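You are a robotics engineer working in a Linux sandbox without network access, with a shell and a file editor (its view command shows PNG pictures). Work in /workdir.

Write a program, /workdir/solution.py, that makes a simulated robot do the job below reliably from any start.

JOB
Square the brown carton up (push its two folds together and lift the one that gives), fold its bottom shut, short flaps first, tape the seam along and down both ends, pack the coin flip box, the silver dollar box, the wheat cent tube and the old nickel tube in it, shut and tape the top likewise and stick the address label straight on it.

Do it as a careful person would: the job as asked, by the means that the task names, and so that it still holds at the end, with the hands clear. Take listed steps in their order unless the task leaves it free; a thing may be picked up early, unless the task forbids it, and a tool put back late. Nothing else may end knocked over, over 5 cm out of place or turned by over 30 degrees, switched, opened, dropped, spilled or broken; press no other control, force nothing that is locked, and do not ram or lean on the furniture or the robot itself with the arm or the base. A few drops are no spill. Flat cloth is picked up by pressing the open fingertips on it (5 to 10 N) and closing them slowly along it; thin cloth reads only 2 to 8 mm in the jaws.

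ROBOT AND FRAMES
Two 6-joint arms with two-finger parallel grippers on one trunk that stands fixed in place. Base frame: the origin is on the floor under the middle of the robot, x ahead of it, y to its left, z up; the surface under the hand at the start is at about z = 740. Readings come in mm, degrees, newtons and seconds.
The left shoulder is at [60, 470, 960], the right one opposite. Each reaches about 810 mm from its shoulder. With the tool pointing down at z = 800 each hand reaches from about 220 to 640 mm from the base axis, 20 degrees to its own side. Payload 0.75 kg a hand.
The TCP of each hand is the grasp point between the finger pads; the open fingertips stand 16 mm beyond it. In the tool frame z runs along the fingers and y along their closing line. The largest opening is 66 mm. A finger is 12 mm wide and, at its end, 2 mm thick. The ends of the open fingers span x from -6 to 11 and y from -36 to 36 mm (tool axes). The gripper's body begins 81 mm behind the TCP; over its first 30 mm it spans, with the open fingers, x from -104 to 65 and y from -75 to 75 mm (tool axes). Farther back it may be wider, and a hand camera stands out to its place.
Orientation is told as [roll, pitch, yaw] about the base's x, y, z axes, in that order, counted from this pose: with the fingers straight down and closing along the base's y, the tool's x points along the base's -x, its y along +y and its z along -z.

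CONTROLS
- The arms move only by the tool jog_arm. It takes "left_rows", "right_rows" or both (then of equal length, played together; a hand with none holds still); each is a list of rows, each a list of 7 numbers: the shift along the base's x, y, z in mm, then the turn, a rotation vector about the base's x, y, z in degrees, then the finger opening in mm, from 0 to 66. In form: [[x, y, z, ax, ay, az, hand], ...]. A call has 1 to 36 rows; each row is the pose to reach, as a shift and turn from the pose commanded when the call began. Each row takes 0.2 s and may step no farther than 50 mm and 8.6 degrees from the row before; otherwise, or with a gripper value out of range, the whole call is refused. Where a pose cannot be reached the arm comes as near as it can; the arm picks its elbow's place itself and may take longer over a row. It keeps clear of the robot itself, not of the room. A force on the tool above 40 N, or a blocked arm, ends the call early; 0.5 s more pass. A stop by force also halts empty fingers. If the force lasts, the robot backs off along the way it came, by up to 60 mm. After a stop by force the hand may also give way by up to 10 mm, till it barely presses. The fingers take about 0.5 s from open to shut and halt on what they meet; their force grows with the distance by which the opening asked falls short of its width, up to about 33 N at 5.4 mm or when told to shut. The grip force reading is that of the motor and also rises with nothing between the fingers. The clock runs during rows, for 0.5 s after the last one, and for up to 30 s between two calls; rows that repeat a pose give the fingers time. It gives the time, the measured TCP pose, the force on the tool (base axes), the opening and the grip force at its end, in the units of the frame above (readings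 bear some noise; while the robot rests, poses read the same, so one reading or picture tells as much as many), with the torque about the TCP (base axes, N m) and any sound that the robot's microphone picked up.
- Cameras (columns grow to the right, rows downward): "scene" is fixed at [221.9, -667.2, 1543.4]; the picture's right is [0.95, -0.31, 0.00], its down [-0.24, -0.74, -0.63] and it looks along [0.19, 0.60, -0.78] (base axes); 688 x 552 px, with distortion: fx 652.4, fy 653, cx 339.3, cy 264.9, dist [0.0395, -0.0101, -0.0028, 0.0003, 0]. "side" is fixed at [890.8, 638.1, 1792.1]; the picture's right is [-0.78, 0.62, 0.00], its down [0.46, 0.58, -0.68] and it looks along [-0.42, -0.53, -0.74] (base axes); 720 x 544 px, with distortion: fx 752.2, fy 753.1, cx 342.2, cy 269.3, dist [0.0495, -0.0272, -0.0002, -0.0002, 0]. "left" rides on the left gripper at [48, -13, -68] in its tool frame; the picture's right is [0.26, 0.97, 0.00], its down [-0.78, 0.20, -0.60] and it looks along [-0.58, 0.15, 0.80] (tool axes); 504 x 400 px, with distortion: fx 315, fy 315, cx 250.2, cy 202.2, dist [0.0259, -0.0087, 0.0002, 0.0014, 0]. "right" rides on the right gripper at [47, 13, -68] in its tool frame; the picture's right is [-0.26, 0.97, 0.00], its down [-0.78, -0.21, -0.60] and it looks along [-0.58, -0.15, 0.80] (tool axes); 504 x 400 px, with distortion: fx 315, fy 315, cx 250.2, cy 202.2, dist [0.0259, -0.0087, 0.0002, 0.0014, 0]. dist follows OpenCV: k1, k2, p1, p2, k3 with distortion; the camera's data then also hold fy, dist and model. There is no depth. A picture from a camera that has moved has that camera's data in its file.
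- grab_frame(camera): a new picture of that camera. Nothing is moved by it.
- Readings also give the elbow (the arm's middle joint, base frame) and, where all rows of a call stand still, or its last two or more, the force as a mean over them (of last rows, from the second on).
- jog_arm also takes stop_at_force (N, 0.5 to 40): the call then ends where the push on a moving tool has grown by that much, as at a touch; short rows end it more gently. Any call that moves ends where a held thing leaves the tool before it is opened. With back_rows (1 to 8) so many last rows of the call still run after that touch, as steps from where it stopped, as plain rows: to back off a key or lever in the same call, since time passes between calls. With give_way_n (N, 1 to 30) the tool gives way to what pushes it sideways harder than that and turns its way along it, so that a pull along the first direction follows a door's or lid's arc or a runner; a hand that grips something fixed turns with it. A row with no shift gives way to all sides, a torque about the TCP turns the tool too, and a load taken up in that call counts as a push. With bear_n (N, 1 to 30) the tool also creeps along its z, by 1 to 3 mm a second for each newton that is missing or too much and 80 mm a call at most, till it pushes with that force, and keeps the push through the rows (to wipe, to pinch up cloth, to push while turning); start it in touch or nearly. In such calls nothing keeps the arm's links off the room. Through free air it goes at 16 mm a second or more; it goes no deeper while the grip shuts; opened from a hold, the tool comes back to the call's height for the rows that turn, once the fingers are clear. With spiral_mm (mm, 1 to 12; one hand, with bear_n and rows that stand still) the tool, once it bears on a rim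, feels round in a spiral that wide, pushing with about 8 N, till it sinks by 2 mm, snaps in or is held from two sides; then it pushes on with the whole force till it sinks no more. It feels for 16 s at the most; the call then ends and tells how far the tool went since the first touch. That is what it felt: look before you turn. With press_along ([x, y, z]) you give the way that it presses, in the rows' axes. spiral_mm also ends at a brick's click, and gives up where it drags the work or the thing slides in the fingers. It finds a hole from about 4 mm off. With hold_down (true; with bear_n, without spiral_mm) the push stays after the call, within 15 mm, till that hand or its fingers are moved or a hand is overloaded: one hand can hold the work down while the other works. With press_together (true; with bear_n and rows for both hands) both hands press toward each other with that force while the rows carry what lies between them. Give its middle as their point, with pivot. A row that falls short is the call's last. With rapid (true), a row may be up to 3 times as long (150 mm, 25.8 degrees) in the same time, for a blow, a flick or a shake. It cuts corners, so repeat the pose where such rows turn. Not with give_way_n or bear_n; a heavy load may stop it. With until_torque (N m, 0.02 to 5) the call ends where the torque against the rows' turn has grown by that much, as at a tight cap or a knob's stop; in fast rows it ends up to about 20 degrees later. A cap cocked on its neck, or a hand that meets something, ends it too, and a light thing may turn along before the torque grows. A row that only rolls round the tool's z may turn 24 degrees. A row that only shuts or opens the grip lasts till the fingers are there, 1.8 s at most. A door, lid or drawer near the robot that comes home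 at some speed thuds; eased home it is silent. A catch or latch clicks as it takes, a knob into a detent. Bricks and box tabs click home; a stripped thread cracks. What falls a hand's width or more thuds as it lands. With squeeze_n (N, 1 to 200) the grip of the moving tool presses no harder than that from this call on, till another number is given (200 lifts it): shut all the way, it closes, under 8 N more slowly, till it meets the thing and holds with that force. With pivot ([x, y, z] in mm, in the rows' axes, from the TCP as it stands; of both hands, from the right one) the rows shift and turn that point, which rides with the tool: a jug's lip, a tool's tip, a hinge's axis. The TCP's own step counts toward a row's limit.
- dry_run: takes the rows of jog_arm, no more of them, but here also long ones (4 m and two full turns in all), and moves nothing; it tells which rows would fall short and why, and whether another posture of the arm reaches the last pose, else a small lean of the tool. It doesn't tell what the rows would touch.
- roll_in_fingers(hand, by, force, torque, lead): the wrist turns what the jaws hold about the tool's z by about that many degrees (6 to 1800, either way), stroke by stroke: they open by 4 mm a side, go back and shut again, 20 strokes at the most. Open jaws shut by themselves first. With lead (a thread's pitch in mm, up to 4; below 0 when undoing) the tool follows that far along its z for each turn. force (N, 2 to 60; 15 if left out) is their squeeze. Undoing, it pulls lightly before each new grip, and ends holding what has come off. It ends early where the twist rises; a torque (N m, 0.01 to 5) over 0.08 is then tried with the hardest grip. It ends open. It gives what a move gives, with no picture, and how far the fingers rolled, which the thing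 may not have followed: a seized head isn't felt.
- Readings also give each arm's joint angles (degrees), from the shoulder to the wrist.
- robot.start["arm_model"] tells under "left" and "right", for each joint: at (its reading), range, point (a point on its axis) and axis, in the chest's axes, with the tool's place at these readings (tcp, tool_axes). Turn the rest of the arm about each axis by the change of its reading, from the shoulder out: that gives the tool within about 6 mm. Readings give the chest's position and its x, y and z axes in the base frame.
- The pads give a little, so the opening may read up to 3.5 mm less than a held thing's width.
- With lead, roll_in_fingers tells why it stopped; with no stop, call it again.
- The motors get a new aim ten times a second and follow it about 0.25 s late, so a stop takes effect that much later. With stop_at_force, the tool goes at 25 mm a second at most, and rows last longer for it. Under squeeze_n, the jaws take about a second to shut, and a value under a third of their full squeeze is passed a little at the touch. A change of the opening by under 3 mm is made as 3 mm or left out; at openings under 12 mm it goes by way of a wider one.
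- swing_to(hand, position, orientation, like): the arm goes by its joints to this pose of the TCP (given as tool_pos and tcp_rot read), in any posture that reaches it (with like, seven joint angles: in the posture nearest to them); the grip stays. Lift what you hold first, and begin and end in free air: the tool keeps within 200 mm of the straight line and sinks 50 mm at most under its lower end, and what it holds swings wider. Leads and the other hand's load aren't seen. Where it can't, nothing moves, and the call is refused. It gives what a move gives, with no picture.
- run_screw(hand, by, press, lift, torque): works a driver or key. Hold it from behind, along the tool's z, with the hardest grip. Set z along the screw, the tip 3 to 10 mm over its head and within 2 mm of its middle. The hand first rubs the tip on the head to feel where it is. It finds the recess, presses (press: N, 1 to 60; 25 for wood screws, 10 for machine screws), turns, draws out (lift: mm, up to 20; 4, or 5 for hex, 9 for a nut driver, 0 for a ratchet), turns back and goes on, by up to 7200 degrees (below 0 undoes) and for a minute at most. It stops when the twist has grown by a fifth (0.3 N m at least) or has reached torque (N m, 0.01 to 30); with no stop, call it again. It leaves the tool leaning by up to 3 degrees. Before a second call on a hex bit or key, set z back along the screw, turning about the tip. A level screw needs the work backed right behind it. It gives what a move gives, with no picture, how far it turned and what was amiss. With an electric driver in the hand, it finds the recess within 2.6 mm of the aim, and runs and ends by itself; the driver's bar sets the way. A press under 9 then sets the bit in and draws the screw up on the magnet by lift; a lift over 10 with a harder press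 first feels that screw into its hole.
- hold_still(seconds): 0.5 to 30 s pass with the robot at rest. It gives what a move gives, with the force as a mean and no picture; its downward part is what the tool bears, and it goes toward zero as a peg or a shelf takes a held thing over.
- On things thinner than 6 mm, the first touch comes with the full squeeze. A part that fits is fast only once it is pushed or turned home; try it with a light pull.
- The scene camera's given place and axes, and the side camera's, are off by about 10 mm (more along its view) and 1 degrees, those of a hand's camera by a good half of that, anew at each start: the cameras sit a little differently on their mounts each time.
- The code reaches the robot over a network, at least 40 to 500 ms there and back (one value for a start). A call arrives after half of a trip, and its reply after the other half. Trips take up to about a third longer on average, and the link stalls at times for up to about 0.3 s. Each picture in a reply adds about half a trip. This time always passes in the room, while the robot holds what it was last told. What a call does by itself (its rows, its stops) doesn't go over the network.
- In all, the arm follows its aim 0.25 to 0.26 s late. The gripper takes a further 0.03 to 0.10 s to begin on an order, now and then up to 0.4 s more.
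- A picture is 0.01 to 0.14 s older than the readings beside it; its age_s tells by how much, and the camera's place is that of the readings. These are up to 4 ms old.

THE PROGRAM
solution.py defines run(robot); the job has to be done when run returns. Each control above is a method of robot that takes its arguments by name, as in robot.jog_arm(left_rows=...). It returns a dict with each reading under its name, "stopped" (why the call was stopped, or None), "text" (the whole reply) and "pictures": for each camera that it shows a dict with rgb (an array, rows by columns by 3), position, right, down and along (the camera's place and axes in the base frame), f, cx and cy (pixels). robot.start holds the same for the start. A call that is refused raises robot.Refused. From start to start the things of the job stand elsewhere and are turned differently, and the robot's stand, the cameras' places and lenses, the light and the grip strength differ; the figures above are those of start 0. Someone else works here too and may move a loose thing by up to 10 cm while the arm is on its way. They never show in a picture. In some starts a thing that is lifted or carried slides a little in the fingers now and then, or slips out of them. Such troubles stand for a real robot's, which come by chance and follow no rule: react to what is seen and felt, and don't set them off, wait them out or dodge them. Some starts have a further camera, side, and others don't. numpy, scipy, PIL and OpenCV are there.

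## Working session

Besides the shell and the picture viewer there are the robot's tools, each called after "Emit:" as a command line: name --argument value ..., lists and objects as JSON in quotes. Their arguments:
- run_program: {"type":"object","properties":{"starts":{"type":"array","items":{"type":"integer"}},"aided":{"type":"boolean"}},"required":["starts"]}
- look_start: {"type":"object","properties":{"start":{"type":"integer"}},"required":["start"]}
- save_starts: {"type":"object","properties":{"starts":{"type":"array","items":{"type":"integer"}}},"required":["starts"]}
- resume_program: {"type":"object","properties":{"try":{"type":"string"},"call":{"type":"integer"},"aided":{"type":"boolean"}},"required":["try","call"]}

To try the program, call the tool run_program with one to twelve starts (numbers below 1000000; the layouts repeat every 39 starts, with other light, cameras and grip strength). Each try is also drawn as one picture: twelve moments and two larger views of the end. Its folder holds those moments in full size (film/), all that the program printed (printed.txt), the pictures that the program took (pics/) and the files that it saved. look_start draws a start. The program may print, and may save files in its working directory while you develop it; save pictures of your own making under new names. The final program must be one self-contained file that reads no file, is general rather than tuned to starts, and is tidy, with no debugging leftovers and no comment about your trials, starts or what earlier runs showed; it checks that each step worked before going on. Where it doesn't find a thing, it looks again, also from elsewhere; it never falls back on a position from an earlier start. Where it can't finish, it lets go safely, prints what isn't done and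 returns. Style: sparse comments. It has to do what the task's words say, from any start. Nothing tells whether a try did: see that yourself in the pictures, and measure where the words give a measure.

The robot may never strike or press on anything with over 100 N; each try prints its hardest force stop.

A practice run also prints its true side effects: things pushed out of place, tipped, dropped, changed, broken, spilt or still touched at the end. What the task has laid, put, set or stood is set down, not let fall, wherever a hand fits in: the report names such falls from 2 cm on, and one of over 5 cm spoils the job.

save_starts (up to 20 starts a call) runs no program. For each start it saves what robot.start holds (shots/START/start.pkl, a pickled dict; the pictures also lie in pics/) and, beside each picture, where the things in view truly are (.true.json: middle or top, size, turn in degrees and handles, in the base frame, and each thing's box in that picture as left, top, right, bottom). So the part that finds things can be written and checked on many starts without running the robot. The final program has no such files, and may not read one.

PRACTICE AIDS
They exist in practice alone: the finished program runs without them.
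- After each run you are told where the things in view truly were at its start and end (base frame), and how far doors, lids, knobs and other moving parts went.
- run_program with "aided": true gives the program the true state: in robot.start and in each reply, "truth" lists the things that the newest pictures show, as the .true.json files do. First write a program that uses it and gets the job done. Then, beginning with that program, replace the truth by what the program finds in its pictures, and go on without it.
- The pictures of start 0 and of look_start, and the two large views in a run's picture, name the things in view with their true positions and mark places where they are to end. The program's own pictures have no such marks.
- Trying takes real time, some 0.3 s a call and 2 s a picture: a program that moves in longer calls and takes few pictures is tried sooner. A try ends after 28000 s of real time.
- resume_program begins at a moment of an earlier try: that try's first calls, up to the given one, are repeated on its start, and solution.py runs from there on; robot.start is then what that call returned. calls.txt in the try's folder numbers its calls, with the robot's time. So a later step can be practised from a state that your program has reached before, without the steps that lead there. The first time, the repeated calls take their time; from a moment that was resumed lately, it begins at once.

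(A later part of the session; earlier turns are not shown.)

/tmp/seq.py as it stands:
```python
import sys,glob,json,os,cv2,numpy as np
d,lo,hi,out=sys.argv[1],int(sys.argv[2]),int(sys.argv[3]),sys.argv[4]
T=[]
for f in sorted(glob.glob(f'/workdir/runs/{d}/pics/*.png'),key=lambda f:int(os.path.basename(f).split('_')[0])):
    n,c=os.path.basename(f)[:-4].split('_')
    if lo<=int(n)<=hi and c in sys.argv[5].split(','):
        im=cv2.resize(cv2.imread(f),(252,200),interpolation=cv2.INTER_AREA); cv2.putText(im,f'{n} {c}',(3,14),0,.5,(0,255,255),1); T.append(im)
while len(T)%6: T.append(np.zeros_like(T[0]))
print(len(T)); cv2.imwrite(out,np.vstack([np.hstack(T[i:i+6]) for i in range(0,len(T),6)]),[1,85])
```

View /workdir/v/a.jpg

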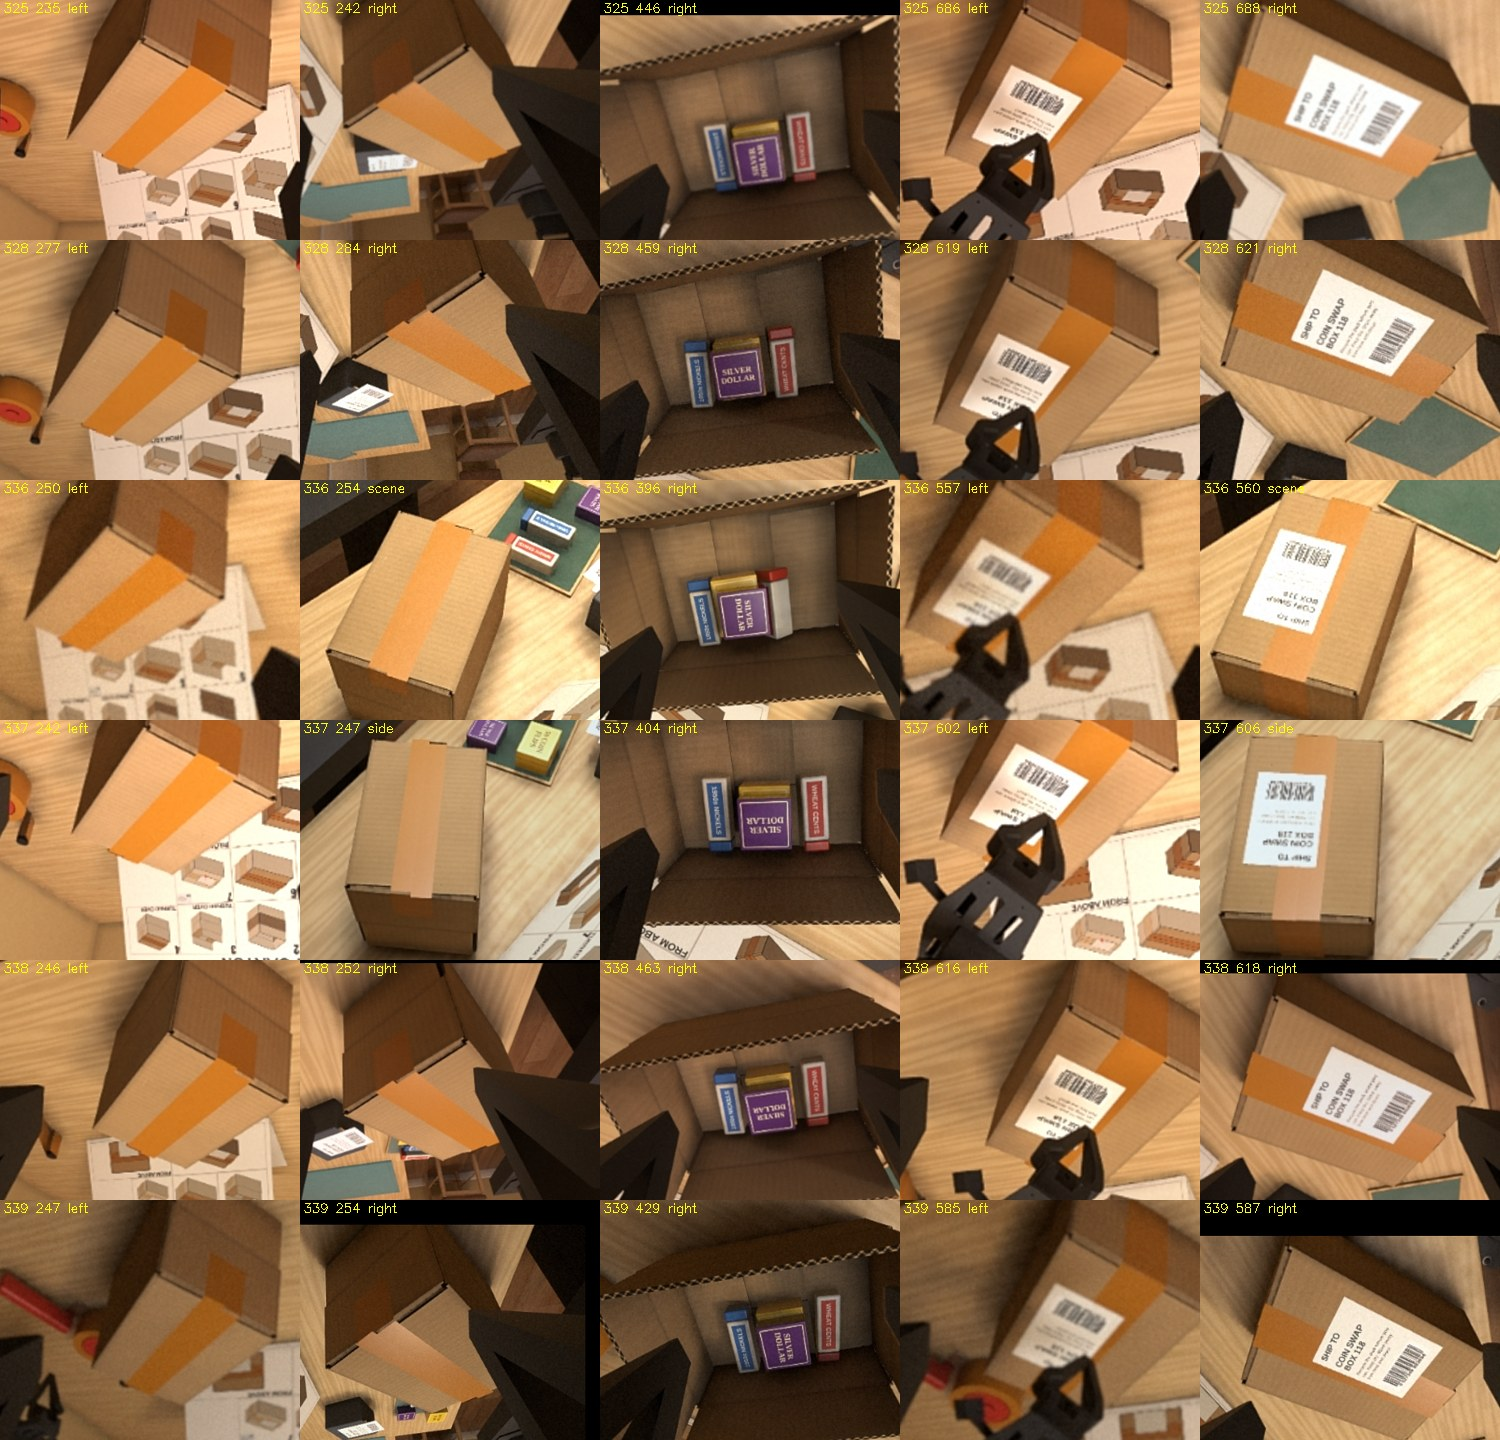

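View /workdir/v/b.jpg

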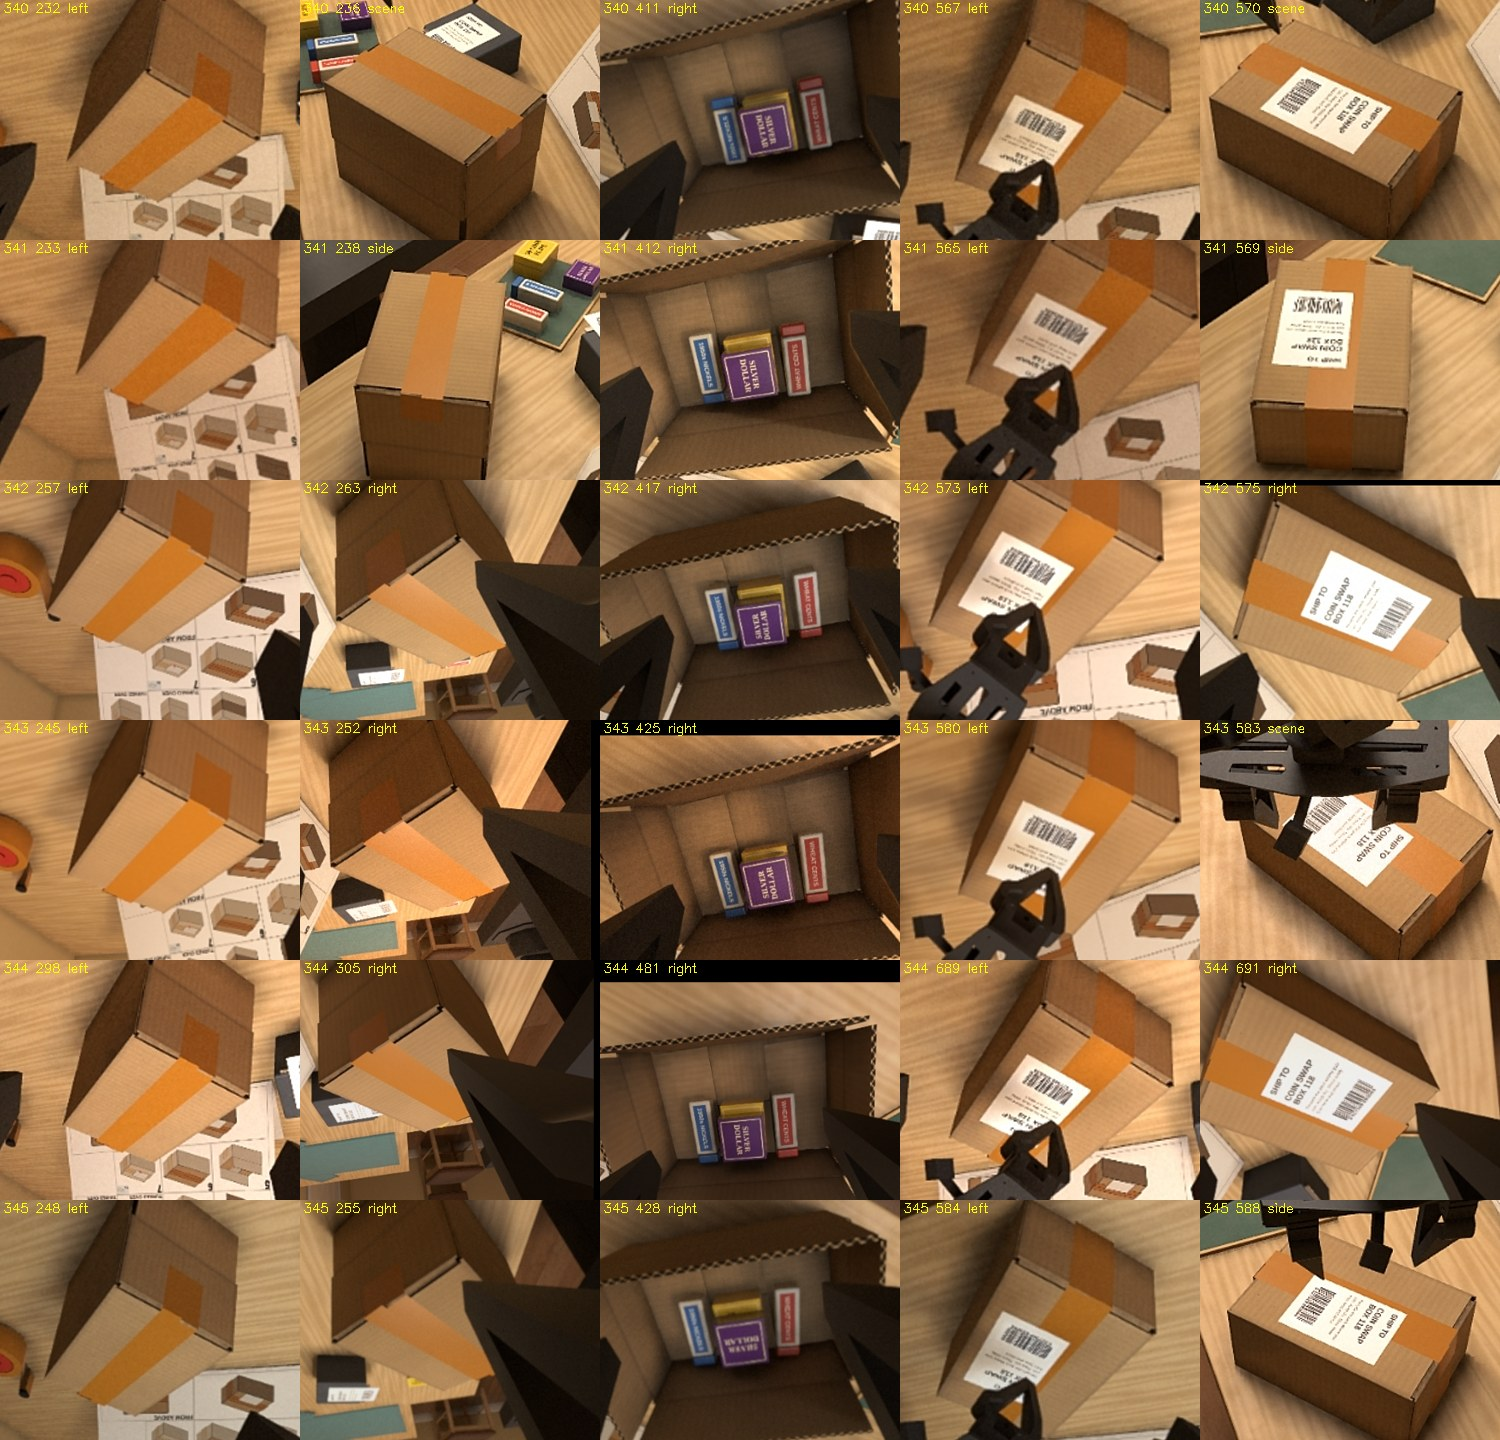

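View /workdir/v/c.jpg

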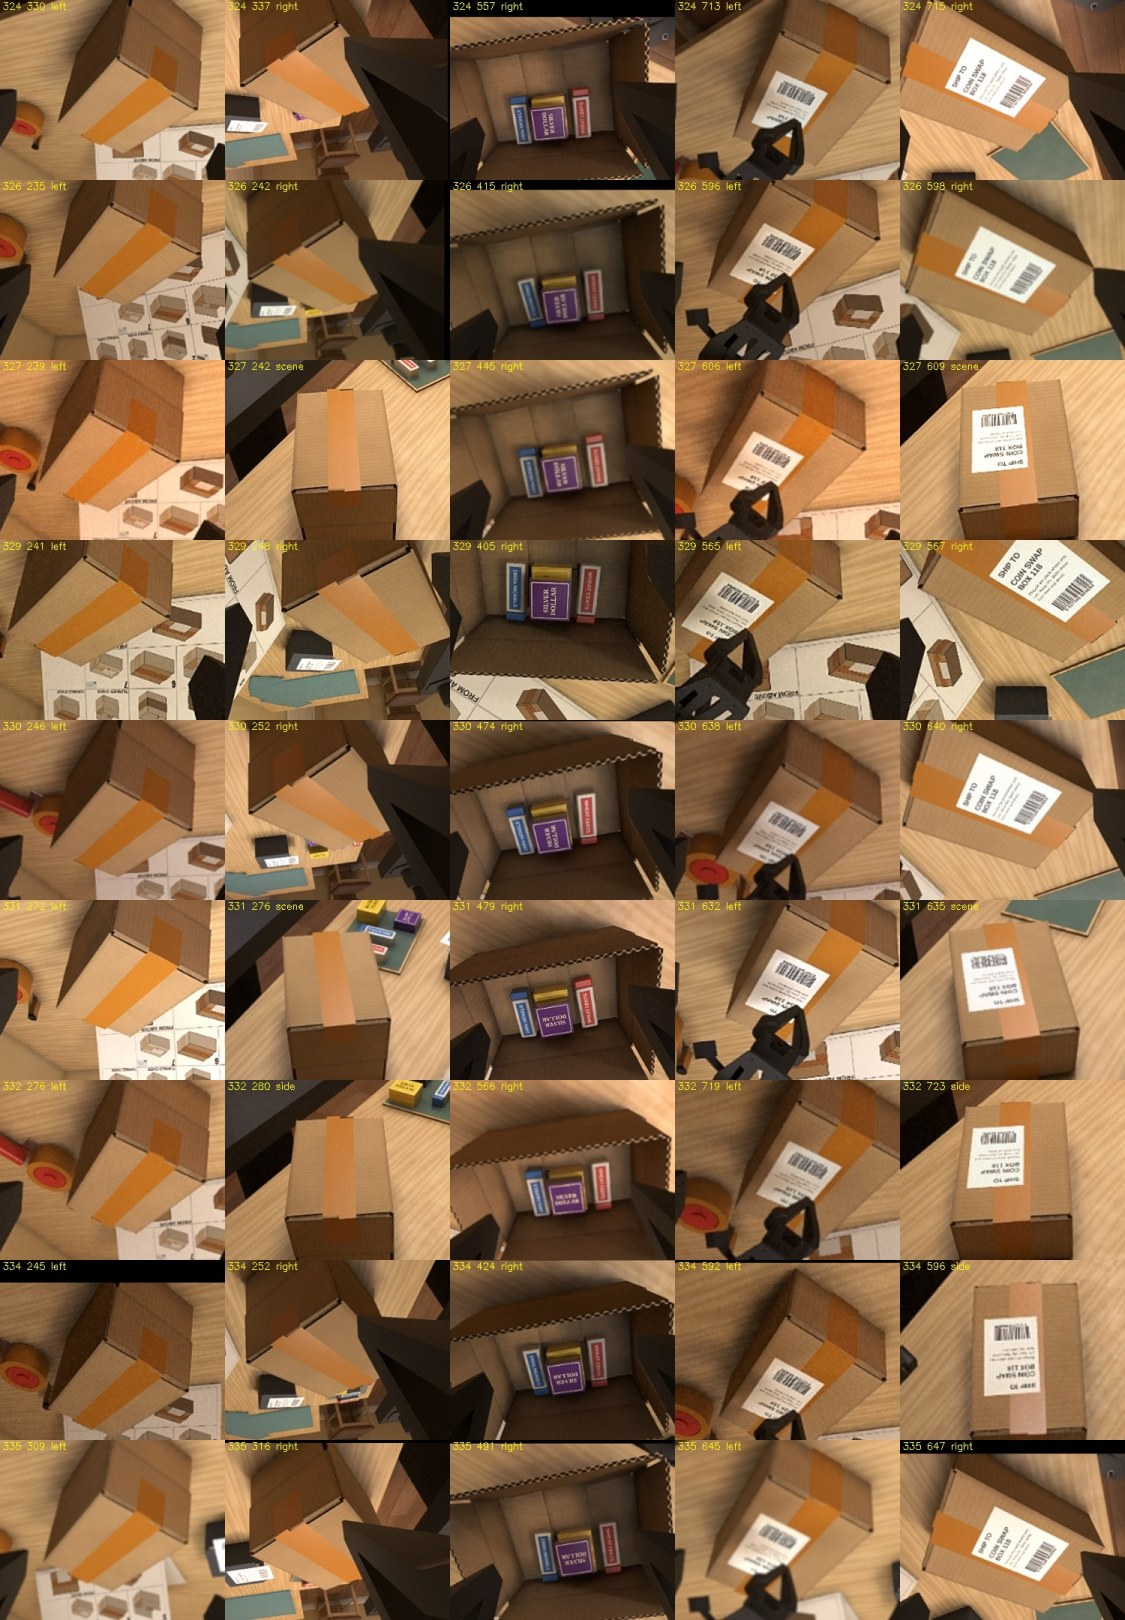

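```bash
cd /workdir && python3 /tmp/seq.py 124_start338 290 466 v/a.jpg left,right; python3 /tmp/seq.py 124_start325 447 530 v/b.jpg right; python3 /tmp/seq.py 124_start328 110 225 v/c.jpg right; python3 -c "
import cv2,numpy as np
cv2.imwrite('v/a.jpg',np.vstack([cv2.imread(f'v/{n}.jpg') for n in 'abc']),[1,82])"
```

```text
30
12
12
```

View /workdir/v/a.jpg

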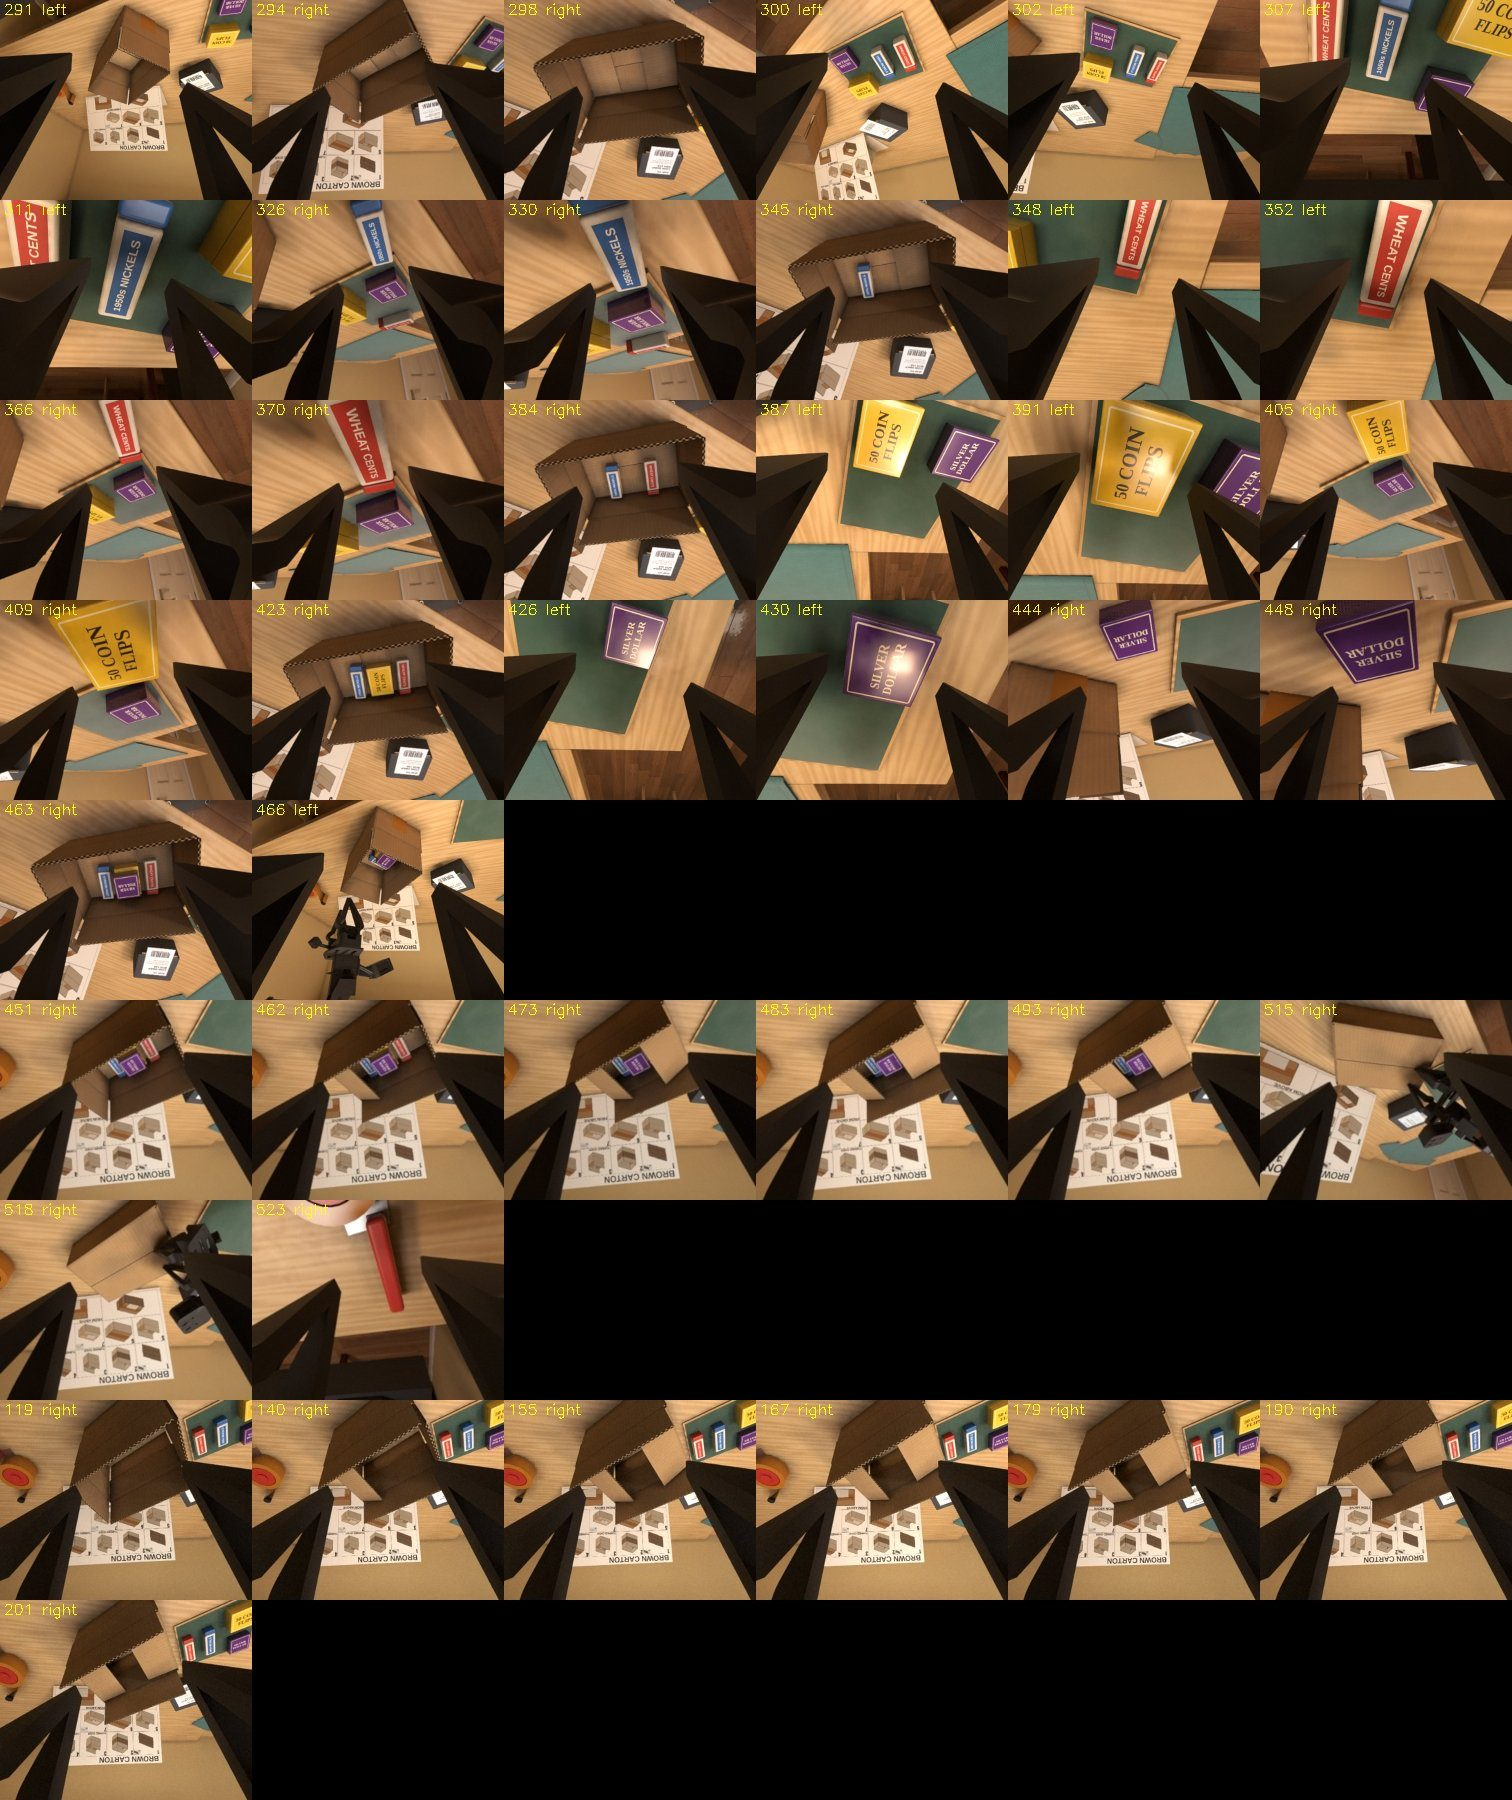

